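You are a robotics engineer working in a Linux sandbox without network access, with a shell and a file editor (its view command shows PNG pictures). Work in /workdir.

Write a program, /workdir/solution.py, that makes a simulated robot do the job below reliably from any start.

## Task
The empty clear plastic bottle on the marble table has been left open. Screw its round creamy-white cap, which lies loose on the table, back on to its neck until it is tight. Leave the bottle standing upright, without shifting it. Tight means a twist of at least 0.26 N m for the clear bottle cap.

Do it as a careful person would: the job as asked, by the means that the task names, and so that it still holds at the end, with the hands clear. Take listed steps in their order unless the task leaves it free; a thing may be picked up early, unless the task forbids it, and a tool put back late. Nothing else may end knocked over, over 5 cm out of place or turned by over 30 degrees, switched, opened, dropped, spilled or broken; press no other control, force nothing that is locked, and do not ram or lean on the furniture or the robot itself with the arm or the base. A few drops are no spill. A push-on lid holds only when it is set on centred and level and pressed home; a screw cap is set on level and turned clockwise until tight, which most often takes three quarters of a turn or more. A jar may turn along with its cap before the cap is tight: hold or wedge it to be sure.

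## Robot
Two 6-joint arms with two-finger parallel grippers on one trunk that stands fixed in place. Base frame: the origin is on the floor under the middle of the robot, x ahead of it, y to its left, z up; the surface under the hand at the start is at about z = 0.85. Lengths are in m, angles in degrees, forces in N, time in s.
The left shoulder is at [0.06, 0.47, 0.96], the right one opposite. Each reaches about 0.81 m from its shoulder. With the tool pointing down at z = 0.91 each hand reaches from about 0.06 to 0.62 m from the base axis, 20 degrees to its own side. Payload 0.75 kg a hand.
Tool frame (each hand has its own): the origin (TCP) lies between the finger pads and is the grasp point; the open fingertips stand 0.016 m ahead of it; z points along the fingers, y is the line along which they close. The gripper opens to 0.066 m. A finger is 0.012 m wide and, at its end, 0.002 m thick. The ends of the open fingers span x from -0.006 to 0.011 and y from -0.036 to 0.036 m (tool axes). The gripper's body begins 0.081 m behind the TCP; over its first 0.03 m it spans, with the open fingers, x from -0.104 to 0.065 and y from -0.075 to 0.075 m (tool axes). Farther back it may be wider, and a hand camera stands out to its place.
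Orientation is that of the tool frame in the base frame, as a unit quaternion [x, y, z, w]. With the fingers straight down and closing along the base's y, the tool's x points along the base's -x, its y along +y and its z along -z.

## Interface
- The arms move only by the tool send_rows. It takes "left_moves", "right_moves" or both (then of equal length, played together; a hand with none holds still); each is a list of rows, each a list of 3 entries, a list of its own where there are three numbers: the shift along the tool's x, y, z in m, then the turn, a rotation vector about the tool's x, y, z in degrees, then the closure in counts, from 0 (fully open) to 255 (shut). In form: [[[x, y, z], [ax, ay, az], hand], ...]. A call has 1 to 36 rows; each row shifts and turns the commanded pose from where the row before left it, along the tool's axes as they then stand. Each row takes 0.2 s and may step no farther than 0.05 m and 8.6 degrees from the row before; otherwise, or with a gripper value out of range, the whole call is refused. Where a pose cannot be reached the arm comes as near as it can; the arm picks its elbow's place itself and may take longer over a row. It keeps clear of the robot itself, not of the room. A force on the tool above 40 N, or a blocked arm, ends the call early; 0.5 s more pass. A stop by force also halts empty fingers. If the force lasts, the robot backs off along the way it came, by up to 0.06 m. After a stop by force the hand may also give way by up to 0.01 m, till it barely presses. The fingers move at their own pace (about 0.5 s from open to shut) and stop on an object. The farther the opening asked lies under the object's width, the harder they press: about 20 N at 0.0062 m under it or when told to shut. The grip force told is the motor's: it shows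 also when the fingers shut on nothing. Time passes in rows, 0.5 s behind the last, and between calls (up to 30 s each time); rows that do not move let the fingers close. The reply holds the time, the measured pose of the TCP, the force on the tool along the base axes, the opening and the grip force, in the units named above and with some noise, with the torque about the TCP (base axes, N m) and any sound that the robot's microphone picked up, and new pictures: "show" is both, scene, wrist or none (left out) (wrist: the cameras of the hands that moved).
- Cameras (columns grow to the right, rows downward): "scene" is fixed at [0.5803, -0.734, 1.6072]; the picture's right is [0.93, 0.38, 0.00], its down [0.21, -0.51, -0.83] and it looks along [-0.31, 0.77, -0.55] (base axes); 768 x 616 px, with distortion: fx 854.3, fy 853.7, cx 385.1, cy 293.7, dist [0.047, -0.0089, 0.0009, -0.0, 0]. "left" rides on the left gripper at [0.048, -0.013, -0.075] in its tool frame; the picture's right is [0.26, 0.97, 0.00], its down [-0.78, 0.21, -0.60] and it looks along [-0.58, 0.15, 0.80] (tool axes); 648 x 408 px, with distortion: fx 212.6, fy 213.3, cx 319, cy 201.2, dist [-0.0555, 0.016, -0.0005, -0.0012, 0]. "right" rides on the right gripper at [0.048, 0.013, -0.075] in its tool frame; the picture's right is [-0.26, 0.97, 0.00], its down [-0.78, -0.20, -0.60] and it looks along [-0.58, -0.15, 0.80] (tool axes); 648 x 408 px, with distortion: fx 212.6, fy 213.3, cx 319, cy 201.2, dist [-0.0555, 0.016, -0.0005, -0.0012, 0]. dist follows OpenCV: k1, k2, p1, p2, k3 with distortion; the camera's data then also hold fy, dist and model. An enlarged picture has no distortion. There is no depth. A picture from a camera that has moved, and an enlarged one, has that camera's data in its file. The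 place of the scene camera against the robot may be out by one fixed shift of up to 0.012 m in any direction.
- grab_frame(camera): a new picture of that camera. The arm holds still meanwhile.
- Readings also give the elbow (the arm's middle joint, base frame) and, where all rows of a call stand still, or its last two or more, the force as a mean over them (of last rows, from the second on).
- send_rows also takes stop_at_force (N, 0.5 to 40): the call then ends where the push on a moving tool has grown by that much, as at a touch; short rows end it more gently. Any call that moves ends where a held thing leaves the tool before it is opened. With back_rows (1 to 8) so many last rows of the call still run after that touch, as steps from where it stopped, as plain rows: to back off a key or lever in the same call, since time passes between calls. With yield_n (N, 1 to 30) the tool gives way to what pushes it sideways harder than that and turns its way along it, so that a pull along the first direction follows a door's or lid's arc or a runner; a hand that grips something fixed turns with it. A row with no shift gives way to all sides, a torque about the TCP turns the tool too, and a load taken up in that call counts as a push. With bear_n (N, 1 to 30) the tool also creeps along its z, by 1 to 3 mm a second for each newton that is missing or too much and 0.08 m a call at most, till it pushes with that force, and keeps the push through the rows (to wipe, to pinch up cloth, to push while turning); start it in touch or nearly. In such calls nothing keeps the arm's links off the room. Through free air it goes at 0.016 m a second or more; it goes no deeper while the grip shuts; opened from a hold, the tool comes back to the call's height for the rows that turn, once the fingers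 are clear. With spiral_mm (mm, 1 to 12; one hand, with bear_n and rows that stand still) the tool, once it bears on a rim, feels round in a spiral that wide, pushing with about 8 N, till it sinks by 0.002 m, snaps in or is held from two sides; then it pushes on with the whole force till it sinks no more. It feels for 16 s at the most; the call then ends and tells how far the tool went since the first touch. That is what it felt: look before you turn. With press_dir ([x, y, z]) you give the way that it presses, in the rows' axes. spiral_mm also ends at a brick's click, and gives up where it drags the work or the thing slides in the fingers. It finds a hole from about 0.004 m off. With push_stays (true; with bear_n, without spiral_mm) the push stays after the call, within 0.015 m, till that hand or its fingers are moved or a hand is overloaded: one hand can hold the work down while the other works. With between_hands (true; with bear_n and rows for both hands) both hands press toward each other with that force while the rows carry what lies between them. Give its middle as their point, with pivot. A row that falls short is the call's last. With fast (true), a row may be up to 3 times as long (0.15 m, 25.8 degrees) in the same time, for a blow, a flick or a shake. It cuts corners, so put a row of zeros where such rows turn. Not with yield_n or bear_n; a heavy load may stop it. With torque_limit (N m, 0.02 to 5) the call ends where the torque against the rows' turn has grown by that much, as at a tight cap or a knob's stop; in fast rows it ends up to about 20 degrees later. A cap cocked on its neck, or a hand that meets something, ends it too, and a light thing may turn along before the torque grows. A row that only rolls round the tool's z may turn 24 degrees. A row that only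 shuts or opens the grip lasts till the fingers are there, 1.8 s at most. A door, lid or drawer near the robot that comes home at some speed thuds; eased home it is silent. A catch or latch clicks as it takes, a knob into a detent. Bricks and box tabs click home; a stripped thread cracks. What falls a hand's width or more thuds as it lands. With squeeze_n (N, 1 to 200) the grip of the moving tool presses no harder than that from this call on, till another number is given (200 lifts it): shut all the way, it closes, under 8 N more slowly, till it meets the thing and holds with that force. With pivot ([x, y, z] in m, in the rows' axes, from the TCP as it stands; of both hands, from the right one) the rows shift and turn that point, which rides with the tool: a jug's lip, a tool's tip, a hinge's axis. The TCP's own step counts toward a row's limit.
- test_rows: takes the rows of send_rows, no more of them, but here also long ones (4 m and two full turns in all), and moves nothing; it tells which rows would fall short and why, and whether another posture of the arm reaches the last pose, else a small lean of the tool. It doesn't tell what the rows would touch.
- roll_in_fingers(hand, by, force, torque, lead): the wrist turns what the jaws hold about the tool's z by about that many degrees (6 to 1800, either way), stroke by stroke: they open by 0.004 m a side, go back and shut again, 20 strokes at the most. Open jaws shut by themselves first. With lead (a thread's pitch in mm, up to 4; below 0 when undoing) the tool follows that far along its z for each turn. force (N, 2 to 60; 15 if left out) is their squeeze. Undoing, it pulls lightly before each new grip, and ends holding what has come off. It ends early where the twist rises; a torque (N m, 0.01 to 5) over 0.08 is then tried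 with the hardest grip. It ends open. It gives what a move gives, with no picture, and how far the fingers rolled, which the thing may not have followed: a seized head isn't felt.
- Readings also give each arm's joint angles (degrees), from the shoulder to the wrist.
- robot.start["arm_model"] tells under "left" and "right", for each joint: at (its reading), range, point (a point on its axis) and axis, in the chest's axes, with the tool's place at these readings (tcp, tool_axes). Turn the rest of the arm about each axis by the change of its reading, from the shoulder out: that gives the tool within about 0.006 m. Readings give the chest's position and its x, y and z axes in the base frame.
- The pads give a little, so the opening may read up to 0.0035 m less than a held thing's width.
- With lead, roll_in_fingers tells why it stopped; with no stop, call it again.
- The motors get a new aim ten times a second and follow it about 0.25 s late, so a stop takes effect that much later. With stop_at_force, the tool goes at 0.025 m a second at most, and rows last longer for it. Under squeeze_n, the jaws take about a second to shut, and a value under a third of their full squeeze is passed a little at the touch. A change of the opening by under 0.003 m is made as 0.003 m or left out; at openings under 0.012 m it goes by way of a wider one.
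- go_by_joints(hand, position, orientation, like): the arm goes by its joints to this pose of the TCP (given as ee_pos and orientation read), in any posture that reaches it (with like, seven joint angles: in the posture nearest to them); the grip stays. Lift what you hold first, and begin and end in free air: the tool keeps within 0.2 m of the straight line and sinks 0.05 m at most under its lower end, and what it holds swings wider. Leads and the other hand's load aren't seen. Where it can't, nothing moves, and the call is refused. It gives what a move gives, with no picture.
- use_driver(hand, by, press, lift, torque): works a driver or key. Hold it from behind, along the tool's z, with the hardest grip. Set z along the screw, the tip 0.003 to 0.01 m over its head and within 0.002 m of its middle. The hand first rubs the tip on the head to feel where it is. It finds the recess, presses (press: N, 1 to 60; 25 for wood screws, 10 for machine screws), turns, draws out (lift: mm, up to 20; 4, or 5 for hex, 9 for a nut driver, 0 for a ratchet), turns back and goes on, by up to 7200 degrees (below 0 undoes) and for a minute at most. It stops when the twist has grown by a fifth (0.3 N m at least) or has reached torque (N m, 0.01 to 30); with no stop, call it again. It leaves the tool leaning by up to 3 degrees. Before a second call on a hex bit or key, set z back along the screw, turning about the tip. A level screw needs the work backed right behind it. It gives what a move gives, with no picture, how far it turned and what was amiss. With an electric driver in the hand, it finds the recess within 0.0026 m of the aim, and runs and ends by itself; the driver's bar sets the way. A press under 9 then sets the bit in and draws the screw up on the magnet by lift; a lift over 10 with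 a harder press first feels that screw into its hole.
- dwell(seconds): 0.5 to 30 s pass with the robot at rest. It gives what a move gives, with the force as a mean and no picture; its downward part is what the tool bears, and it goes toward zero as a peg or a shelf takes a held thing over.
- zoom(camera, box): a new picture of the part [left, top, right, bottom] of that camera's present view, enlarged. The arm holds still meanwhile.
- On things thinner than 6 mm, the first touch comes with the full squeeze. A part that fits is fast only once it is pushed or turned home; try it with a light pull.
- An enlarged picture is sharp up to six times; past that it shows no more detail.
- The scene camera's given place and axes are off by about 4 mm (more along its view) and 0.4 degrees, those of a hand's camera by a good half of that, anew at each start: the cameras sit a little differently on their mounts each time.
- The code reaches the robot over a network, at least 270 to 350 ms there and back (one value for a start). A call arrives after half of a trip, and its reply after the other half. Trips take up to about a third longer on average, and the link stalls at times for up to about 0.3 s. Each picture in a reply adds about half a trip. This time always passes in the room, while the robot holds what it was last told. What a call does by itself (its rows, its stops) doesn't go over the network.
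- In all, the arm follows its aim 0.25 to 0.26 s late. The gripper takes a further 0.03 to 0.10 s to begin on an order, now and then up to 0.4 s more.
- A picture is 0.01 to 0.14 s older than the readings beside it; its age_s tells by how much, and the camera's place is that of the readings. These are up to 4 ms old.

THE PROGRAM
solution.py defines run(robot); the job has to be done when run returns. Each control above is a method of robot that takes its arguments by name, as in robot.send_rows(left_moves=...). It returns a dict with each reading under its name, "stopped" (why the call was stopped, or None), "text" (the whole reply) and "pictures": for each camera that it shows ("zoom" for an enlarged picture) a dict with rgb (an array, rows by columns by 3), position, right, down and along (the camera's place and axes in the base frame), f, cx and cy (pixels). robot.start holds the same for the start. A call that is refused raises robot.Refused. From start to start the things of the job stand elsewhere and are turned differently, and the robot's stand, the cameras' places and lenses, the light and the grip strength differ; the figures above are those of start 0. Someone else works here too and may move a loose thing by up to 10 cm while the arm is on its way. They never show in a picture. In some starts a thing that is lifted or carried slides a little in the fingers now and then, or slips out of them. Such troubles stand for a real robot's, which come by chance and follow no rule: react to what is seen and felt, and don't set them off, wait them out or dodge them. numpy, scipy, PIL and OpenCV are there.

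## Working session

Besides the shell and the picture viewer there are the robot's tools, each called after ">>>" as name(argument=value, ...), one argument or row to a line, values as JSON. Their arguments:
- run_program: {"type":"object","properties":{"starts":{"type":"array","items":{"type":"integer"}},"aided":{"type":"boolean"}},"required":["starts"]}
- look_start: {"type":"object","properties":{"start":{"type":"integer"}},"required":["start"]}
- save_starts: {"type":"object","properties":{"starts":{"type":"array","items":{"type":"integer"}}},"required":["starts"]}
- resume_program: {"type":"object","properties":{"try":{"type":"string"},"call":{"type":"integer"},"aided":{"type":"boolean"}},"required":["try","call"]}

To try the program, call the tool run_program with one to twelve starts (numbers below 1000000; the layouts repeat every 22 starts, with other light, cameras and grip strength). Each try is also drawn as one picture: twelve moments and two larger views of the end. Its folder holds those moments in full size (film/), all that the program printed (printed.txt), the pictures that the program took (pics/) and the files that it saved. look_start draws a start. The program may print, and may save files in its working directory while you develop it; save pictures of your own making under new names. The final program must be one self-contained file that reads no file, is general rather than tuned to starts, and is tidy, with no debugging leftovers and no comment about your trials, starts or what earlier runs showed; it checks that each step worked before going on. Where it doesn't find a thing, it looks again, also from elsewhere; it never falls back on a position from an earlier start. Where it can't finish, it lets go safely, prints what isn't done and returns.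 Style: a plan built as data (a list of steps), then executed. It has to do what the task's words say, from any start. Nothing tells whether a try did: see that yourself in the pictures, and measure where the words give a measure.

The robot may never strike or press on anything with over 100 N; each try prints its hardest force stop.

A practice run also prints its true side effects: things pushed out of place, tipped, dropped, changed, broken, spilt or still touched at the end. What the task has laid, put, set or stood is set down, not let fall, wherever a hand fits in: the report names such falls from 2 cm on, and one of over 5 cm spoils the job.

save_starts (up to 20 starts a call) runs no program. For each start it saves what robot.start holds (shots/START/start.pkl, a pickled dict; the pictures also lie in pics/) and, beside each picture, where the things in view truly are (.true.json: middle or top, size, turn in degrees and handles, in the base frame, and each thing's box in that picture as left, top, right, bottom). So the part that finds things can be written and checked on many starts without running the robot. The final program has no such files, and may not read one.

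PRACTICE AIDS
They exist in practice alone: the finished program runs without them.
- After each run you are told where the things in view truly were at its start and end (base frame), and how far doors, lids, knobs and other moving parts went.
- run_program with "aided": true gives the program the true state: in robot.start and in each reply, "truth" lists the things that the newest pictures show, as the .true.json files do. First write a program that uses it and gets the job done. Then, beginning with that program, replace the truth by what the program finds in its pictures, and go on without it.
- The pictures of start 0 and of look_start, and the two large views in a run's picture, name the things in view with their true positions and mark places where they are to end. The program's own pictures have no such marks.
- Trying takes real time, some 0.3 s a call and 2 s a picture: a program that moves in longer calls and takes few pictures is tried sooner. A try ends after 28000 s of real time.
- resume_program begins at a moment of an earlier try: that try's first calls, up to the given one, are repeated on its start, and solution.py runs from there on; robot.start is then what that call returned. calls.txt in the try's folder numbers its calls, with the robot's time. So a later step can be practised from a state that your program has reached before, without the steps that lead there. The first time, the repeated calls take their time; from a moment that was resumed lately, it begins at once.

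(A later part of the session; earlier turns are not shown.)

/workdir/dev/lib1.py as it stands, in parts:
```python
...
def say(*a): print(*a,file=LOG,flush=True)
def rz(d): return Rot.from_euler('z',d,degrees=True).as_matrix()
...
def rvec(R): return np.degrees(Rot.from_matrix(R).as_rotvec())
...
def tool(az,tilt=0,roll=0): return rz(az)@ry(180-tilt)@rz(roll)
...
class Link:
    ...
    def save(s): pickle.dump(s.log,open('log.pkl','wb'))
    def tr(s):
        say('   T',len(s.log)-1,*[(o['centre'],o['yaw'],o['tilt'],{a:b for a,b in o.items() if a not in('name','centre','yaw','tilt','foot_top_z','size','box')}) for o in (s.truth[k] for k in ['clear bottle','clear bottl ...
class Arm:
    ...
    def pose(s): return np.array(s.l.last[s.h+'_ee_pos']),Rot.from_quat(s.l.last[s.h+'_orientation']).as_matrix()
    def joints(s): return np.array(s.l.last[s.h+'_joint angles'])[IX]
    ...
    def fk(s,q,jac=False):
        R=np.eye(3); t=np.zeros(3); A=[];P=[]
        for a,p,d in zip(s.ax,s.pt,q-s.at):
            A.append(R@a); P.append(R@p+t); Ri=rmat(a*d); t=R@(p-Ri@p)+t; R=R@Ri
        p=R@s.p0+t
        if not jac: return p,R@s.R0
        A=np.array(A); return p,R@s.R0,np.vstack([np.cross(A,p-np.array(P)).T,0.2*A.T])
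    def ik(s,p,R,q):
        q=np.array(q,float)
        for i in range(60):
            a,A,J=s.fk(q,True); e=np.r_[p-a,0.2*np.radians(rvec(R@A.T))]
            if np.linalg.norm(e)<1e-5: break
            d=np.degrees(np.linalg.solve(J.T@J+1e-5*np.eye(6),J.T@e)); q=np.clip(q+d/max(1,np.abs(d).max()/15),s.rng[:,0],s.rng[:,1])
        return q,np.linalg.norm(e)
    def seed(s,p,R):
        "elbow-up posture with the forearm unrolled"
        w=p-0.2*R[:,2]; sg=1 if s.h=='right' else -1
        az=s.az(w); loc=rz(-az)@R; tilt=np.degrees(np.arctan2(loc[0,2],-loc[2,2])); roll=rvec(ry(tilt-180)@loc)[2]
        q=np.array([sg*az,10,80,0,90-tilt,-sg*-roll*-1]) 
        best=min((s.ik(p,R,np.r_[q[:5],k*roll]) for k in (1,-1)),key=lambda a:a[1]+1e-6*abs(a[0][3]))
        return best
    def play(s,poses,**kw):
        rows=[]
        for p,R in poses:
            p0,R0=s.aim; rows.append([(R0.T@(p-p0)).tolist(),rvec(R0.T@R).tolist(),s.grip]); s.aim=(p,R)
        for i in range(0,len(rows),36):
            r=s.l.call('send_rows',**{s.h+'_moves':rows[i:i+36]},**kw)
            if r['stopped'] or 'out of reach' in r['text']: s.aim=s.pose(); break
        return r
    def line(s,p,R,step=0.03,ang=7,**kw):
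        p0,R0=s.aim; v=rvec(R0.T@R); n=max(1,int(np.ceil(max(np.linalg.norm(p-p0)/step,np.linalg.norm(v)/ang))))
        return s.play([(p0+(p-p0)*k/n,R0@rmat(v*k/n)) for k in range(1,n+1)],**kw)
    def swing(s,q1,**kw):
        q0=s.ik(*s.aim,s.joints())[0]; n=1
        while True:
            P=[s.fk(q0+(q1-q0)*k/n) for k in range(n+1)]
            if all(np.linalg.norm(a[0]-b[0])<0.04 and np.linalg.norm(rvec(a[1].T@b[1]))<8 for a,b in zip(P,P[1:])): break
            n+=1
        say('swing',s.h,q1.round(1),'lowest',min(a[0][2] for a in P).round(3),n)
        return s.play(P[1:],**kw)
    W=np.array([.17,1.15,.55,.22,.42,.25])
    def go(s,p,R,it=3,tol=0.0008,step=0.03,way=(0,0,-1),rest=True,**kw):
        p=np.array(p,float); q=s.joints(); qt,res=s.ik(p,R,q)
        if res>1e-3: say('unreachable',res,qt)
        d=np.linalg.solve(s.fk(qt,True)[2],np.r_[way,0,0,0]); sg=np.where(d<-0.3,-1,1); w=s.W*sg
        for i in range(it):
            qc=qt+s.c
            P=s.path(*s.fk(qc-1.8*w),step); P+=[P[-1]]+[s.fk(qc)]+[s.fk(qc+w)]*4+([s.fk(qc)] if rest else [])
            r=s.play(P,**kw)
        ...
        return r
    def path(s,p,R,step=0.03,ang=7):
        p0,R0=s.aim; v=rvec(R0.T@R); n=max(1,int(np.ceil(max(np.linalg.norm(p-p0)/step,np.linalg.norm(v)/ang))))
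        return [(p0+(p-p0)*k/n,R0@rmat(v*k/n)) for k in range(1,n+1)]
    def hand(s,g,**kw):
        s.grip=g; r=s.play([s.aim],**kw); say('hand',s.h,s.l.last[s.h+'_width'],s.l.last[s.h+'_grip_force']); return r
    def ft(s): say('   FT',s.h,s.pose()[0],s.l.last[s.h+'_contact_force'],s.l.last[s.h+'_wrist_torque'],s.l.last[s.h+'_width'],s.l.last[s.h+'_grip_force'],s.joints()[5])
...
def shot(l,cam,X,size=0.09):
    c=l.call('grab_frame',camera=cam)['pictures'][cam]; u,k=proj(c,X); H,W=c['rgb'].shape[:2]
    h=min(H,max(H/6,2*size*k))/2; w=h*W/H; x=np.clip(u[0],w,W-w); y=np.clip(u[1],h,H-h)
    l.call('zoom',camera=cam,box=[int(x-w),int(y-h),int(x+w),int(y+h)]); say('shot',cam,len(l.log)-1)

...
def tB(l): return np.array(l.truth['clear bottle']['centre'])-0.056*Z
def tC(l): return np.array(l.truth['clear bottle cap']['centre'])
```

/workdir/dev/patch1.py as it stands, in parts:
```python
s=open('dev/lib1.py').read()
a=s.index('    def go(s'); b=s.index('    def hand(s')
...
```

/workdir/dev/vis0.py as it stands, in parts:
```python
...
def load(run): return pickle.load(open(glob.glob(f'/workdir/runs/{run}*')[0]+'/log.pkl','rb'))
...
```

View /workdir/view/a.png

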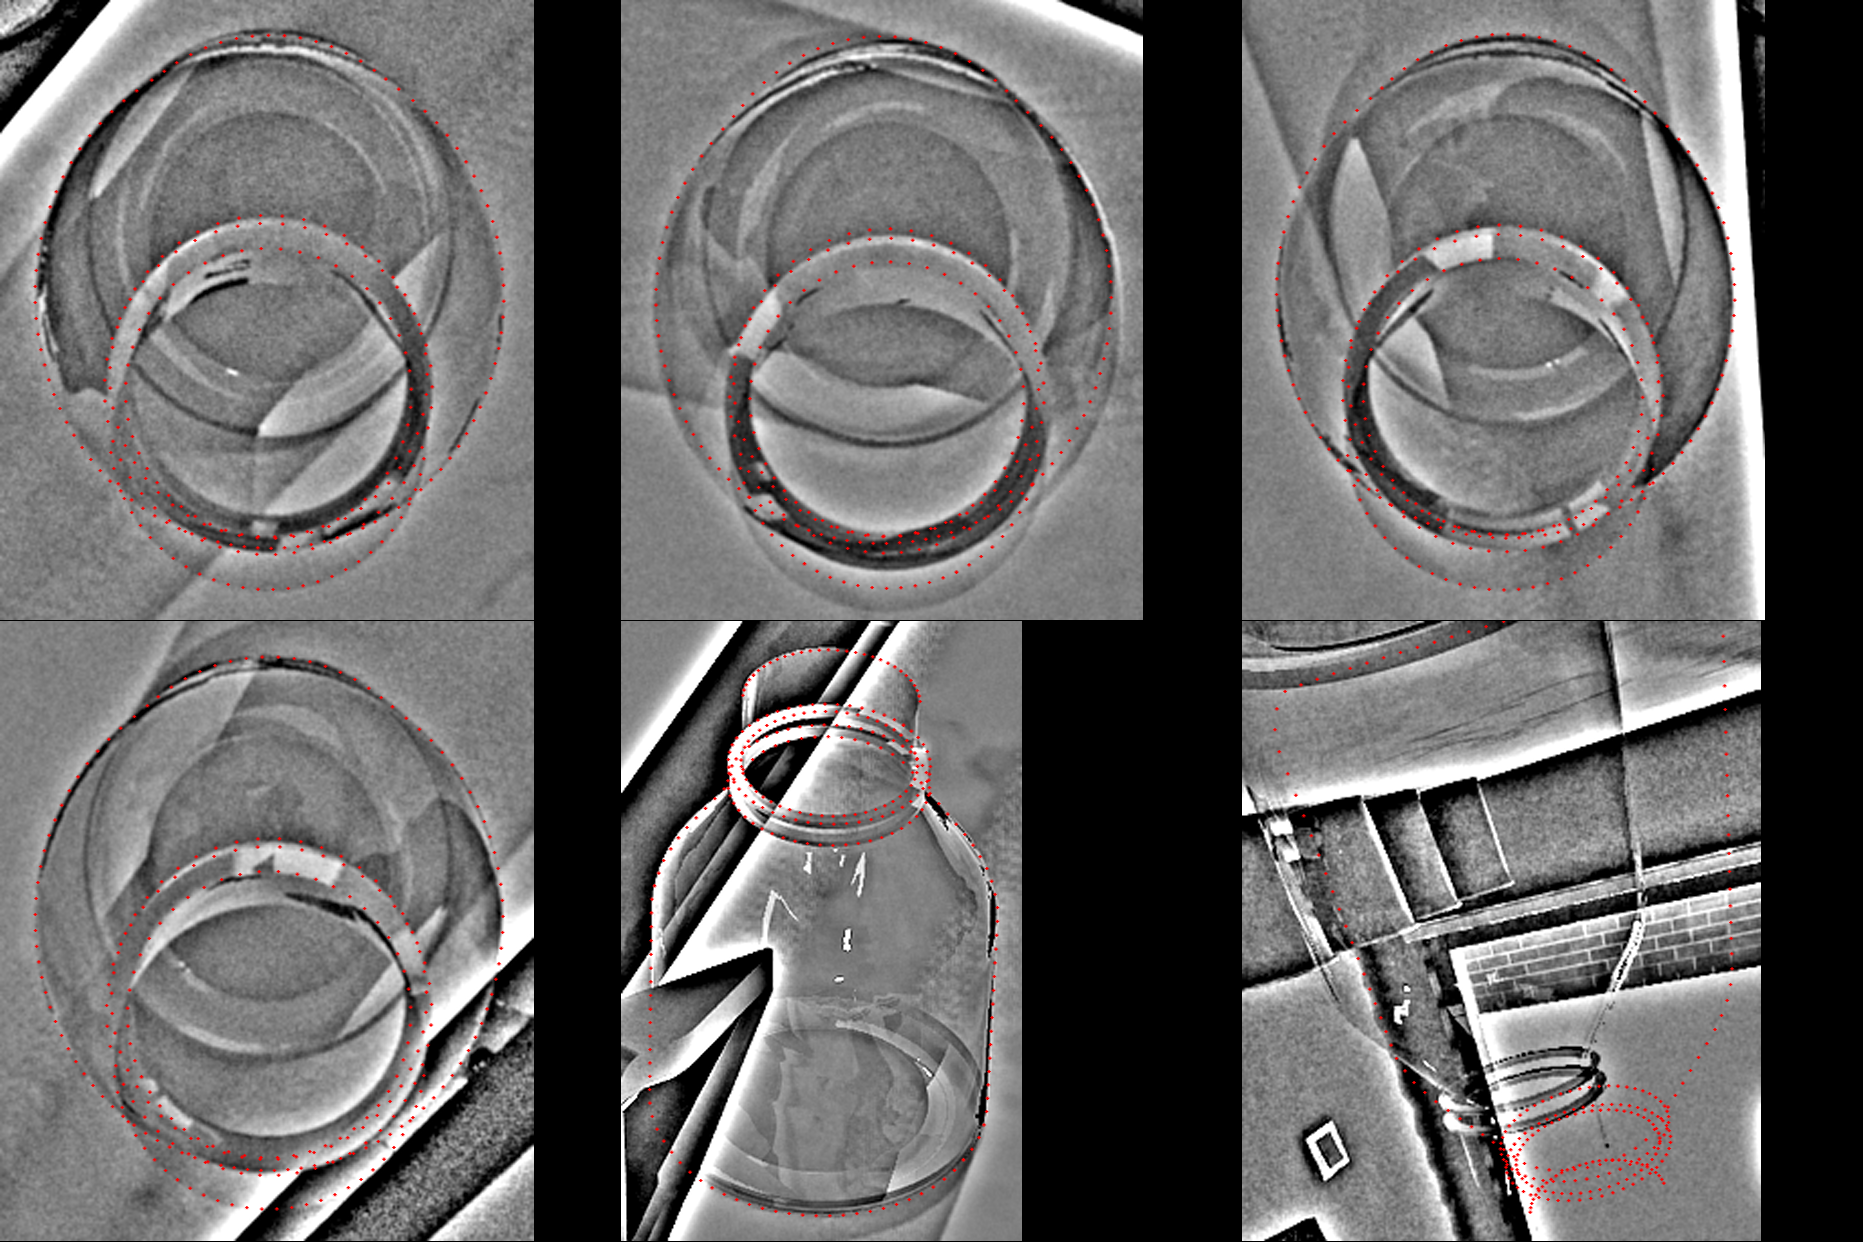

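```bash
cd /workdir; cat > dev/patch2.py <<'E'
s=open('dev/lib1.py').read()
a=s.index('    W=np.array'); b=s.index('    def path(s')
s=s[:a]+'''    UP=np.array([.06,.15,.35,.1,0.0,.1]); DN=np.array([-.06,-.9,-.3,-.1,-.35,-.1])
    def go(s,p,R,it=8,tol=0.001,step=0.03,**kw):
        p=np.array(p,float); qt,res=s.ik(p,R,s.joints()); hist=[]
        if res>1e-3: say('unreachable',res,qt)
        for i in range(it):
            q=s.ik(*s.pose(),s.joints())[0]; lag=s.ik(*s.aim,q)[0]-q; e=qt-q
            far=np.abs(e).max()>4
            push=np.where(e>0,s.UP if far else np.maximum(lag,s.UP),s.DN if far else np.minimum(lag,s.DN))
            qn=np.where(np.abs(e)>np.array([.04,.08,.08,.12,.1,.2]),qt+push,q+lag)
            P=s.path(*s.fk(qn),step); r=s.play(P+[P[-1]],**kw)
            if r['stopped']: return r
            a,A=s.pose(); er=(a-p)*1000; ea=rvec(A@R.T); hist.append(er.round(1).tolist())
            if np.linalg.norm(er)<tol*1000 and np.linalg.norm(ea)<0.5: break
        say('go',len(s.l.log)-1,s.h,hist,ea.round(1))
        return r
    def lean(s,p,least=0):
        for t in np.arange(least,90,1.):
            if np.linalg.norm(p-0.2*tool(s.az(p),t)[:,2]-s.sh)<0.588: return t
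        return 90
'''+s[b:]
open('dev/lib1.py','w').write(s)
E
python3 dev/patch2.py
cat > dev/e5.py <<'E'
def run(robot):
    l=Link(robot)
    try:
        B=tB(l); C=tC(l)-0.008*Z
        arms=sorted([Arm(l,'left'),Arm(l,'right')],key=lambda a:np.linalg.norm(a.sh[:2]-B[:2])); A,H=arms
        shot(l,'scene',B+0.056*Z,0.07); shot(l,'scene',C+0.008*Z,0.04)
        az=H.az(B); u=rz(az)[:,0]; Rh=tool(az,88)
        H.swing(H.seed(B-0.2*u+0.2*Z,tool(az,30))[0])
        P=C+0.16*Z; A.line(np.r_[A.aim[0][:2],1.05],A.aim[1]); A.go(P,tool(A.az(P),A.lean(P,10)),it=1); shot(l,A.h,tC(l),0.06)
        P=C+0.06*Z; t=A.lean(P)
        if np.linalg.norm((C-0.1*np.sin(np.radians(t))*rz(A.az(P))[:,0]-B)[:2])>0.15:
            A.go(P,tool(A.az(P),t),it=3); shot(l,A.h,tC(l),0.04); P=C+0.16*Z; A.go(P,tool(A.az(P),A.lean(P,10)),it=1)
        B=tB(l); P=B+0.19*Z; A.go(P,tool(A.az(P),A.lean(P)),it=1); shot(l,A.h,tB(l)+0.06*Z,0.08)
        B=tB(l)
        for roll in (0,-100,100,0):
            P=B+0.15*Z; A.go(P,tool(A.az(P),A.lean(P),roll),it=6 if roll==0 else 1); shot(l,A.h,B+0.06*Z,0.055)
        H.swing(H.seed(B-0.14*u+0.14*Z,Rh)[0])
        B=tB(l)
        for d in (0.08,0.04):
            H.go(B-d*u+0.084*Z,Rh); shot(l,H.h,B+0.075*Z,0.05)
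        shot(l,A.h,B+0.06*Z,0.07); l.tr()
        H.go(B-0.005*u+0.084*Z,Rh,step=0.01); l.tr(); shot(l,H.h,B+0.09*Z,0.045)
        H.hand(255,squeeze_n=8); l.tr(); H.ft(); shot(l,H.h,B+0.09*Z,0.045); shot(l,A.h,B+0.06*Z,0.055)
    finally: l.save()
E
cat dev/lib1.py dev/e5.py > solution.py
```

```text
(no output)
```

>>> run_program(
  starts=[1,2,3,4,5,7,10,14,15,20],
  aided=true,
)

```text
start 1: the program ran to its end; ended at 79 s after 67 calls; force stops 0; side effects: clear bottle is still touched; picture: runs/010_start1/film.png
truly, at the start (base frame, m): clear bottle middle [0.268, -0.018, 0.906], turned -8.0 degrees; clear bottle cap middle [0.47, -0.04, 0.858], turned -90.0 degrees; scale tare button middle [0.544, 0.015, 0.869], slid to -0.0 (shut 0.0, open 0.002); clean paper cup middle [0.55, 0.25, 0.892], turned -80.0 degrees; steel plate middle [0.583, -0.253, 0.864], turned -90.0 degrees; steel plate middle [0.583, -0.252, 0.86], turned -90.0 degrees; clean paper cup middle [0.54, 0.345, 0.892], turned -125.0 degrees; scale middle [0.63, 0.07, 0.859], turned -90.0 degrees; mint-stained paper cup middle [0.544, -0.416, 0.892], turned -90.0 degrees; short stirring stick middle [0.55, -0.419, 0.896], turned -3.0 degrees
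truly, at the end (base frame, m): clear bottle middle [0.291, -0.023, 0.906], turned 2.0 degrees; clear bottle cap middle [0.47, -0.04, 0.858], turned -90.0 degrees; scale tare button middle [0.544, 0.015, 0.869], slid to -0.0 (shut 0.0, open 0.002); scale middle [0.63, 0.07, 0.859], turned -90.0 degrees; clean paper cup middle [0.55, 0.25, 0.892], turned -80.0 degrees; steel plate middle [0.583, -0.253, 0.864], turned -90.0 degrees; steel plate middle [0.583, -0.252, 0.86], turned -90.0 degrees; clean paper cup middle [0.54, 0.345, 0.892], turned -125.0 degrees
truly, parts that move: scale tare button slides from 0 (shut) to 2 (open) mm: -0 at the start, -0 to -0 on the way, -0 at the end

start 2: the program ran to its end; ended at 82 s after 64 calls; force stops 1, the hardest at 40 N; side effects: none; picture: runs/010_start2/film.png
truly, at the start (base frame, m): clear bottle middle [0.288, -0.084, 0.906], turned -102.0 degrees; clear bottle cap middle [0.47, 0.06, 0.858], turned -90.0 degrees; short stirring stick middle [0.55, -0.319, 0.896], turned -3.0 degrees; mint-stained paper cup middle [0.544, -0.316, 0.892], turned -90.0 degrees; steel plate middle [0.583, -0.153, 0.864], turned -90.0 degrees; steel plate middle [0.583, -0.152, 0.86], turned -90.0 degrees; scale tare button middle [0.544, 0.115, 0.869], slid to -0.0 (shut 0.0, open 0.002); purple-stained paper cup middle [0.643, -0.283, 0.892], turned -90.0 degrees; orange-stained paper cup middle [0.637, -0.356, 0.892], turned -90.0 degrees; marbled stirring stick middle [0.691, -0.324, 0.906], turned 157.0 degrees; cream-stained stirring stick middle [0.659, -0.415, 0.903], turned 179.0 degrees; white-tipped stirring stick middle [0.704, -0.316, 0.896], turned 142.0 degrees; pink-smeared stirring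 stick middle [0.726, -0.251, 0.913], turned 161.0 degrees; pink-stained paper cup middle [0.703, -0.324, 0.892], turned -90.0 degrees; scale middle [0.63, 0.17, 0.859], turned -90.0 degrees; cream-stained paper cup middle [0.671, -0.42, 0.892], turned -90.0 degrees
truly, at the end (base frame, m): clear bottle middle [0.303, -0.18, 0.906], turned -100.0 degrees; clear bottle cap middle [0.47, 0.06, 0.858], turned -90.0 degrees; steel plate middle [0.583, -0.153, 0.864], turned -90.0 degrees; steel plate middle [0.583, -0.152, 0.86], turned -90.0 degrees; mint-stained paper cup middle [0.544, -0.316, 0.892], turned -90.0 degrees; short stirring stick middle [0.55, -0.319, 0.896], turned -3.0 degrees; scale tare button middle [0.544, 0.115, 0.869], slid to -0.0 (shut 0.0, open 0.002); purple-stained paper cup middle [0.643, -0.283, 0.892], turned -90.0 degrees; orange-stained paper cup middle [0.637, -0.356, 0.892], turned -90.0 degrees; scale middle [0.63, 0.17, 0.859], turned -90.0 degrees; marbled stirring stick middle [0.691, -0.324, 0.906], turned 157.0 degrees
truly, parts that move: scale tare button slides from 0 (shut) to 2 (open) mm: -0 at the start, -0 to -0 on the way, -0 at the end

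start 3: the program ran to its end; ended at 70 s after 58 calls; force stops 0; side effects: clear bottle is still touched; picture: runs/010_start3/film.png
truly, at the start (base frame, m): clear bottle middle [0.425, -0.131, 0.906], turned 148.0 degrees; clear bottle cap middle [0.52, -0.04, 0.858], turned -90.0 degrees; scale tare button middle [0.594, 0.015, 0.869], slid to -0.0 (shut 0.0, open 0.002); short stirring stick middle [0.6, -0.419, 0.896], turned -3.0 degrees; mint-stained paper cup middle [0.594, -0.416, 0.892], turned -90.0 degrees; clean paper cup middle [0.6, 0.25, 0.892], turned -80.0 degrees; steel plate middle [0.633, -0.253, 0.864], turned -90.0 degrees; steel plate middle [0.633, -0.252, 0.86], turned -90.0 degrees; clean paper cup middle [0.59, 0.345, 0.892], turned -125.0 degrees; scale middle [0.68, 0.07, 0.859], turned -90.0 degrees
truly, at the end (base frame, m): clear bottle middle [0.423, -0.131, 0.906], turned 148.0 degrees; clear bottle cap middle [0.52, -0.04, 0.858], turned -90.0 degrees; scale tare button middle [0.594, 0.015, 0.869], slid to -0.0 (shut 0.0, open 0.002); steel plate middle [0.633, -0.253, 0.864], turned -90.0 degrees; steel plate middle [0.633, -0.252, 0.86], turned -90.0 degrees; scale middle [0.68, 0.07, 0.859], turned -90.0 degrees; mint-stained paper cup middle [0.594, -0.416, 0.892], turned -90.0 degrees; purple-stained paper cup middle [0.693, -0.383, 0.892], turned -90.0 degrees; pink-smeared stirring stick middle [0.776, -0.351, 0.913], turned 161.0 degrees; clean paper cup middle [0.6, 0.25, 0.892], turned -80.0 degrees; orange-stained paper cup middle [0.687, -0.456, 0.892], turned -90.0 degrees; marbled stirring stick middle [0.741, -0.424, 0.906], turned 157.0 degrees; two-tone paper cup middle [0.793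, -0.363, 0.892], turned -90.0 degrees; pink-stained paper cup middle [0.753, -0.424, 0.892], turned -90.0 degrees; mint-stained stirring stick middle [0.795, -0.379, 0.91], turned -60.0 degrees
truly, parts that move: scale tare button slides from 0 (shut) to 2 (open) mm: -0 at the start, -0 to -0 on the way, -0 at the end

start 4: the program ran to its end; ended at 78 s after 62 calls; force stops 0; side effects: clear bottle is still touched; picture: runs/010_start4/film.png
truly, at the start (base frame, m): clear bottle middle [0.365, 0.073, 0.906], turned 77.0 degrees; clear bottle cap middle [0.47, 0.06, 0.858], turned -90.0 degrees; scale tare button middle [0.544, 0.115, 0.869], slid to -0.0 (shut 0.0, open 0.002); steel plate middle [0.583, -0.153, 0.864], turned -90.0 degrees; clean paper cup middle [0.55, 0.35, 0.892], turned -80.0 degrees; steel plate middle [0.583, -0.152, 0.86], turned -90.0 degrees; clean paper cup middle [0.54, 0.445, 0.892], turned -125.0 degrees; mint-stained paper cup middle [0.545, -0.316, 0.892], turned -90.0 degrees; scale middle [0.63, 0.17, 0.859], turned -90.0 degrees
truly, at the end (base frame, m): clear bottle middle [0.366, 0.073, 0.907], turned 76.0 degrees; clear bottle cap middle [0.47, 0.06, 0.858], turned -90.0 degrees; scale tare button middle [0.544, 0.115, 0.869], slid to -0.0 (shut 0.0, open 0.002); scale middle [0.63, 0.17, 0.859], turned -90.0 degrees; steel plate middle [0.583, -0.153, 0.864], turned -90.0 degrees; steel plate middle [0.583, -0.152, 0.86], turned -90.0 degrees; clean paper cup middle [0.55, 0.35, 0.892], turned -80.0 degrees; clean paper cup middle [0.54, 0.445, 0.892], turned -125.0 degrees; mint-stained paper cup middle [0.545, -0.316, 0.892], turned -90.0 degrees; short stirring stick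 middle [0.55, -0.319, 0.896], turned -3.0 degrees; clean stirring stick middle [0.675, 0.37, 0.855], turned -88.0 degrees
truly, parts that move: scale tare button slides from 0 (shut) to 2 (open) mm: -0 at the start, -0 to -0 on the way, -0 at the end

start 5: the program ran to its end; ended at 70 s after 60 calls; force stops 0; side effects: clear bottle is still touched; picture: runs/010_start5/film.png
truly, at the start (base frame, m): clear bottle middle [0.354, -0.072, 0.906], turned 2.0 degrees; clear bottle cap middle [0.47, -0.04, 0.858], turned -90.0 degrees; scale tare button middle [0.544, 0.015, 0.869], slid to -0.0 (shut 0.0, open 0.002); steel plate middle [0.583, -0.253, 0.864], turned -90.0 degrees; steel plate middle [0.583, -0.252, 0.86], turned -90.0 degrees; clean paper cup middle [0.55, 0.25, 0.892], turned -80.0 degrees; short stirring stick middle [0.55, -0.419, 0.896], turned -3.0 degrees; mint-stained paper cup middle [0.545, -0.416, 0.892], turned -90.0 degrees; scale middle [0.63, 0.07, 0.859], turned -90.0 degrees; clean paper cup middle [0.54, 0.345, 0.892], turned -125.0 degrees; purple-stained paper cup middle [0.643, -0.383, 0.892], turned -90.0 degrees
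truly, at the end (base frame, m): clear bottle middle [0.354, -0.072, 0.907], turned 2.0 degrees; clear bottle cap middle [0.47, -0.04, 0.858], turned -90.0 degrees; scale tare button middle [0.544, 0.015, 0.869], slid to -0.0 (shut 0.0, open 0.002); steel plate middle [0.583, -0.253, 0.864], turned -90.0 degrees; steel plate middle [0.583, -0.252, 0.86], turned -90.0 degrees; scale middle [0.63, 0.07, 0.859], turned -90.0 degrees; clean paper cup middle [0.55, 0.25, 0.892], turned -80.0 degrees; mint-stained paper cup middle [0.545, -0.416, 0.892], turned -90.0 degrees; short stirring stick middle [0.55, -0.419, 0.896], turned -3.0 degrees; purple-stained paper cup middle [0.643, -0.383, 0.892], turned -90.0 degrees
truly, parts that move: scale tare button slides from 0 (shut) to 2 (open) mm: -0 at the start, -0 to -0 on the way, -0 at the end

start 7: the program ran to its end; ended at 80 s after 62 calls; force stops 1, the hardest at 40 N; side effects: clear bottle was pushed out of place; picture: runs/010_start7/film.png
truly, at the start (base frame, m): clear bottle middle [0.313, -0.14, 0.906], turned -13.0 degrees; clear bottle cap middle [0.52, -0.04, 0.858], turned -90.0 degrees; steel plate middle [0.633, -0.253, 0.864], turned -90.0 degrees; short stirring stick middle [0.6, -0.419, 0.896], turned -3.0 degrees; mint-stained paper cup middle [0.595, -0.416, 0.892], turned -90.0 degrees; steel plate middle [0.633, -0.252, 0.86], turned -90.0 degrees; scale tare button middle [0.594, 0.015, 0.869], slid to -0.0 (shut 0.0, open 0.002); purple-stained paper cup middle [0.693, -0.383, 0.892], turned -90.0 degrees; clean paper cup middle [0.6, 0.25, 0.892], turned -80.0 degrees; orange-stained paper cup middle [0.687, -0.456, 0.892], turned -90.0 degrees
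truly, at the end (base frame, m): clear bottle middle [0.32, -0.259, 0.906], turned -15.0 degrees; clear bottle cap middle [0.52, -0.04, 0.858], turned -90.0 degrees; steel plate middle [0.633, -0.253, 0.864], turned -90.0 degrees; scale tare button middle [0.594, 0.015, 0.869], slid to -0.0 (shut 0.0, open 0.002); steel plate middle [0.633, -0.252, 0.86], turned -90.0 degrees; mint-stained paper cup middle [0.595, -0.416, 0.892], turned -90.0 degrees; short stirring stick middle [0.6, -0.419, 0.896], turned -3.0 degrees; purple-stained paper cup middle [0.693, -0.383, 0.892], turned -90.0 degrees; scale middle [0.68, 0.07, 0.859], turned -90.0 degrees
truly, parts that move: scale tare button slides from 0 (shut) to 2 (open) mm: -0 at the start, -0 to -0 on the way, -0 at the end

start 10: the program ran to its end; ended at 72 s after 61 calls; force stops 0; side effects: clear bottle is still touched; picture: runs/010_start10/film.png
truly, at the start (base frame, m): clear bottle middle [0.357, 0.051, 0.906], turned 88.0 degrees; clear bottle cap middle [0.47, 0.01, 0.858], turned -90.0 degrees; scale tare button middle [0.544, 0.065, 0.869], slid to -0.0 (shut 0.0, open 0.002); steel plate middle [0.583, -0.203, 0.864], turned -90.0 degrees; steel plate middle [0.583, -0.202, 0.86], turned -90.0 degrees; clean paper cup middle [0.55, 0.3, 0.892], turned -80.0 degrees; mint-stained paper cup middle [0.545, -0.366, 0.892], turned -90.0 degrees; short stirring stick middle [0.55, -0.369, 0.896], turned -3.0 degrees; scale middle [0.63, 0.12, 0.859], turned -90.0 degrees
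truly, at the end (base frame, m): clear bottle middle [0.356, 0.063, 0.906], turned 95.0 degrees; clear bottle cap middle [0.47, 0.01, 0.858], turned -90.0 degrees; scale tare button middle [0.544, 0.065, 0.869], slid to -0.0 (shut 0.0, open 0.002); scale middle [0.63, 0.12, 0.859], turned -90.0 degrees; clean paper cup middle [0.55, 0.3, 0.892], turned -80.0 degrees; steel plate middle [0.583, -0.203, 0.864], turned -90.0 degrees; steel plate middle [0.583, -0.202, 0.86], turned -90.0 degrees; clean paper cup middle [0.54, 0.395, 0.892], turned -125.0 degrees; clean stirring stick middle [0.675, 0.32, 0.855], turned -88.0 degrees; clean stirring stick middle [0.693, 0.317, 0.855], turned -90.0 degrees
truly, parts that move: scale tare button slides from 0 (shut) to 2 (open) mm: -0 at the start, -0 to -0 on the way, -0 at the end

start 14: the program ran to its end; ended at 72 s after 57 calls; force stops 0; side effects: clear bottle is still touched; picture: runs/010_start14/film.png
truly, at the start (base frame, m): clear bottle middle [0.326, -0.063, 0.906], turned 173.0 degrees; clear bottle cap middle [0.52, 0.01, 0.858], turned -90.0 degrees; scale tare button middle [0.594, 0.065, 0.869], slid to -0.0 (shut 0.0, open 0.002); steel plate middle [0.633, -0.203, 0.864], turned -90.0 degrees; short stirring stick middle [0.6, -0.369, 0.896], turned -3.0 degrees; mint-stained paper cup middle [0.594, -0.366, 0.892], turned -90.0 degrees; steel plate middle [0.633, -0.202, 0.86], turned -90.0 degrees; clean paper cup middle [0.6, 0.3, 0.892], turned -80.0 degrees
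truly, at the end (base frame, m): clear bottle middle [0.323, -0.065, 0.908], turned 173.0 degrees; clear bottle cap middle [0.52, 0.01, 0.858], turned -90.0 degrees; scale tare button middle [0.594, 0.065, 0.869], slid to -0.0 (shut 0.0, open 0.002); steel plate middle [0.633, -0.203, 0.864], turned -90.0 degrees; steel plate middle [0.633, -0.202, 0.86], turned -90.0 degrees; scale middle [0.68, 0.12, 0.859], turned -90.0 degrees; mint-stained paper cup middle [0.594, -0.366, 0.892], turned -90.0 degrees; short stirring stick middle [0.6, -0.369, 0.896], turned -3.0 degrees
truly, parts that move: scale tare button slides from 0 (shut) to 2 (open) mm: -0 at the start, -0 to -0 on the way, -0 at the end

start 15: the program ran to its end; ended at 77 s after 62 calls; force stops 0; side effects: clear bottle is still touched; picture: runs/010_start15/film.png
truly, at the start (base frame, m): clear bottle middle [0.306, -0.032, 0.906], turned 92.0 degrees; clear bottle cap middle [0.47, 0.01, 0.858], turned -90.0 degrees; scale tare button middle [0.544, 0.065, 0.869], slid to -0.0 (shut 0.0, open 0.002); steel plate middle [0.583, -0.203, 0.864], turned -90.0 degrees; steel plate middle [0.583, -0.202, 0.86], turned -90.0 degrees; clean paper cup middle [0.55, 0.3, 0.892], turned -80.0 degrees; scale middle [0.63, 0.12, 0.859], turned -90.0 degrees; mint-stained paper cup middle [0.544, -0.366, 0.892], turned -90.0 degrees; short stirring stick middle [0.55, -0.369, 0.896], turned -3.0 degrees; clean paper cup middle [0.54, 0.395, 0.892], turned -125.0 degrees
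truly, at the end (base frame, m): clear bottle middle [0.315, -0.027, 0.906], turned 93.0 degrees; clear bottle cap middle [0.47, 0.01, 0.858], turned -90.0 degrees; scale tare button middle [0.544, 0.065, 0.869], slid to -0.0 (shut 0.0, open 0.002); steel plate middle [0.583, -0.203, 0.864], turned -90.0 degrees; steel plate middle [0.583, -0.202, 0.86], turned -90.0 degrees; scale middle [0.63, 0.12, 0.859], turned -90.0 degrees; clean paper cup middle [0.55, 0.3, 0.892], turned -80.0 degrees; mint-stained paper cup middle [0.544, -0.366, 0.892], turned -90.0 degrees; short stirring stick middle [0.55, -0.369, 0.896], turned -3.0 degrees
truly, parts that move: scale tare button slides from 0 (shut) to 2 (open) mm: -0 at the start, -0 to -0 on the way, -0 at the end

start 20: the program ran to its end; ended at 81 s after 64 calls; force stops 0; side effects: clear bottle is still touched; picture: runs/010_start20/film.png
truly, at the start (base frame, m): clear bottle middle [0.395, 0.004, 0.906], turned 99.0 degrees; clear bottle cap middle [0.47, 0.11, 0.858], turned -90.0 degrees; scale tare button middle [0.544, 0.165, 0.869], slid to -0.0 (shut 0.0, open 0.002); steel plate middle [0.583, -0.103, 0.864], turned -90.0 degrees; steel plate middle [0.583, -0.102, 0.86], turned -90.0 degrees; clean paper cup middle [0.55, 0.4, 0.892], turned -80.0 degrees; scale middle [0.63, 0.22, 0.859], turned -90.0 degrees; short stirring stick middle [0.55, -0.269, 0.896], turned -3.0 degrees; mint-stained paper cup middle [0.544, -0.266, 0.892], turned -90.0 degrees; clean paper cup middle [0.54, 0.495, 0.892], turned -125.0 degrees; purple-stained paper cup middle [0.643, -0.233, 0.892], turned -90.0 degrees
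truly, at the end (base frame, m): clear bottle middle [0.4, 0.0, 0.906], turned 98.0 degrees; clear bottle cap middle [0.47, 0.11, 0.858], turned -90.0 degrees; steel plate middle [0.583, -0.103, 0.864], turned -90.0 degrees; steel plate middle [0.583, -0.102, 0.86], turned -90.0 degrees; scale tare button middle [0.544, 0.165, 0.869], slid to -0.0 (shut 0.0, open 0.002); mint-stained paper cup middle [0.544, -0.266, 0.892], turned -90.0 degrees; short stirring stick middle [0.55, -0.269, 0.896], turned -3.0 degrees; scale middle [0.63, 0.22, 0.859], turned -90.0 degrees; purple-stained paper cup middle [0.643, -0.233, 0.892], turned -90.0 degrees; pink-smeared stirring stick middle [0.726, -0.201, 0.913], turned 161.0 degrees; orange-stained paper cup middle [0.637, -0.306, 0.892], turned -90.0 degrees; marbled stirring stick middle [0.691, -0.274, 0.906], turned 157.0 degrees; white-tipped stirring stick middle [0.704, -0.266, 0.896], turned 142.0 degrees; two-tone paper cup middle [0.743, -0.213, 0.892], turned -90.0 degrees; pink-stained paper cup middle [0.703, -0.274, 0.892], turned -90.0 degrees; mint-stained stirring stick middle [0.745, -0.228, 0.91], turned -60.0 degrees
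truly, parts that move: scale tare button slides from 0 (shut) to 2 (open) mm: -0 at the start, -0 to -0 on the way, -0 at the end
```

```bash
cd /workdir; dev/lg 010_start2/ 2>/dev/null| head -0; for s in 2 7; do echo == $s; cat runs/010_start$s/log.txt | grep -v shot | sed 's/  */ /g; s/, {}//g' | cut -c1-260 | tail -14; done; python3 - <<'E'
import sys; sys.path.insert(0,'dev')
from vis0 import *
for s in [1,2,7,10,15,20,14]:
    L=pickle.load(open(f'runs/010_start{s}/log.pkl','rb')); prev=None; o=[]
    for i,e in enumerate(L):
        t=e['truth']['clear bottle']; c=(t['centre'],t['tilt'])
        if c!=prev: o.append((i,*c))
        prev=c
    print(s,o,[e['state'][h+'_width'] for h in('left','right')])
E
```

```text
== 2
go 24 right [[-0.8, 0.5, 1.8]] [ 0.3 -0.1 -0.3]
unreachable 0.29682472727390824 [ 59.4343 18.0299 77.1675 0.0409 84.7818 -175. ]
go 27 right [[-1.4, 0.4, 0.9]] [ 0.1 0.4 -85.3]
go 31 right [[0.7, -0.6, 0.0], [0.7, -0.4, 0.2]] [ 0.1 -0.4 -0.2]
swing left [ 67.6 7.4 140. -0. -55.4 -0. ] lowest 0.987 8
go 42 left [[0.3, 0.6, 4.9], [-1.0, -0.9, 0.5], [0.0, -0.6, -1.6], [0.4, 0.8, -3.3], [2.0, 1.0, -2.5], [0.1, -0.2, -1.5], [-1.6, -1.3, 0.1], [0.5, -0.5, 1.3]] [-0.3 0.2 0.4]
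go 52 left [[4.1, 2.6, 8.1], [2.4, 0.2, 1.5], [-4.6, -1.6, -0.8], [-4.3, -1.4, -1.3], [-3.8, -1.2, -1.6], [-3.5, -1.0, -1.8], [-2.6, -0.6, -1.4], [-1.6, -0.5, -1.6]] [ 0.2 -0.1 -0.1]
 T 56 ([0.307, -0.165, 0.906], -102.0, 0) ([0.47, 0.06, 0.858], -90.0, 0)
 # 57 send_rows stopped in row 4 (left hand): the force on the tool passed its limit at 40 N (the readings are from after the stop) (hand on the other arm); the commanded pose is now the measured one ['stops so far: 1, the hardest at 40 N', 'stopped in row 4 (
 T 57 ([0.307, -0.165, 0.906], -102.0, 0) ([0.47, 0.06, 0.858], -90.0, 0)
 # 60 send_rows None ['stops so far: 1, the hardest at 40 N']
hand left 0.0349 0.0
 T 60 ([0.3, -0.173, 0.906], -93.0, 0) ([0.47, 0.06, 0.858], -90.0, 0)
 FT left [ 0.3027 -0.1415 0.9326] [1.9, -4.9, -3.6] [-0.03, -0.06, 0.06] 0.0349 0.0 -0.2
== 7
go 27 right [[-0.7, -0.2, -0.3]] [ 0.1 0.1 -0.2]
unreachable 0.2969459905820599 [ 52.5077 11.6323 86.4172 0.036 81.9322 -175. ]
go 30 right [[-1.0, 0.9, 2.3]] [ 0.1 0.2 -85. ]
go 35 right [[1.3, -0.5, 1.7], [0.5, -0.2, 1.3], [-0.1, 0.1, 0.7]] [ 0.1 -0.1 -0.1]
swing left [ 67.5 15.2 126.8 -0. -50. -0. ] lowest 0.988 8
go 40 left [[1.9, 0.5, 7.1], [0.3, 0.2, 0.0]] [-0.2 -0.1 0. ]
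go 50 left [[-2.5, 0.1, 3.7], [-3.7, -1.6, 4.3], [-3.2, -2.3, 4.0], [-5.1, -1.4, 0.7], [-3.6, -1.2, -0.3], [-3.2, -1.2, -0.5], [-2.9, -0.9, -0.8], [-2.3, -0.9, -1.1]] [ 0.4 0.2 -0.1]
 T 54 ([0.328, -0.231, 0.906], -17.0, 0) ([0.52, -0.04, 0.858], -90.0, 0)
 # 55 send_rows stopped in row 5 (left hand): the force on the tool passed its limit at 40 N (the readings are from after the stop) (hand on the other arm); the commanded pose is now the measured one ['stops so far: 1, the hardest at 40 N', 'stopped in row 5 (
 T 55 ([0.333, -0.246, 0.906], -27.0, 0) ([0.52, -0.04, 0.858], -90.0, 0)
 # 58 send_rows None ['stops so far: 1, the hardest at 40 N']
hand left 0.0 19.7
 T 58 ([0.32, -0.259, 0.906], -15.0, 0) ([0.52, -0.04, 0.858], -90.0, 0)
 FT left [ 0.3218 -0.2037 0.9312] [3.8, -8.7, -5.4] [-0.51, -0.32, -0.01] 0.0 19.7 -3.0
1 [(0, [0.268, -0.018, 0.906], 0), (56, [0.279, -0.027, 0.906], 0), (58, [0.286, -0.025, 0.906], 0), (63, [0.291, -0.023, 0.906], 0)] [0.0454, 0.066]
2 [(0, [0.288, -0.084, 0.906], 0), (19, [0.302, -0.141, 0.906], 0), (20, [0.307, -0.165, 0.906], 0), (60, [0.3, -0.173, 0.906], 0), (61, [0.301, -0.173, 0.906], 0), (62, [0.302, -0.177, 0.906], 0), (63, [0.303, -0.178, 0.906], 0), (64, [0.303, -0.18, 0.906], 0)] [0.0349, 0.0656]
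7 [(0, [0.313, -0.14, 0.906], 0), (19, [0.326, -0.209, 0.906], 0), (20, [0.329, -0.224, 0.906], 0), (43, [0.328, -0.226, 0.906], 0), (44, [0.328, -0.228, 0.906], 0), (45, [0.328, -0.229, 0.906], 0), (46, [0.328, -0.23, 0.906], 0), (49, [0.328, -0.231, 0.906], 0), (55, [0.333, -0.246, 0.906], 0), (58, [0.32, -0.259, 0.906], 0)] [0.0, 0.0657]
10 [(0, [0.357, 0.051, 0.906], 0), (40, [0.357, 0.052, 0.906], 0), (41, [0.357, 0.055, 0.906], 0), (42, [0.356, 0.055, 0.906], 0), (47, [0.358, 0.062, 0.906], 0), (48, [0.357, 0.063, 0.906], 0), (50, [0.356, 0.063, 0.906], 0)] [0.066, 0.0658]
15 [(0, [0.306, -0.032, 0.906], 0), (53, [0.307, -0.032, 0.906], 0), (55, [0.309, -0.03, 0.906], 0), (57, [0.31, -0.03, 0.906], 0), (58, [0.315, -0.027, 0.906], 0)] [0.0565, 0.066]
20 [(0, [0.395, 0.004, 0.906], 0), (60, [0.4, 0.0, 0.906], 0)] [0.0661, 0.0376]
14 [(0, [0.326, -0.063, 0.906], 0), (53, [0.323, -0.065, 0.908], 3)] [0.0365, 0.0659]
```

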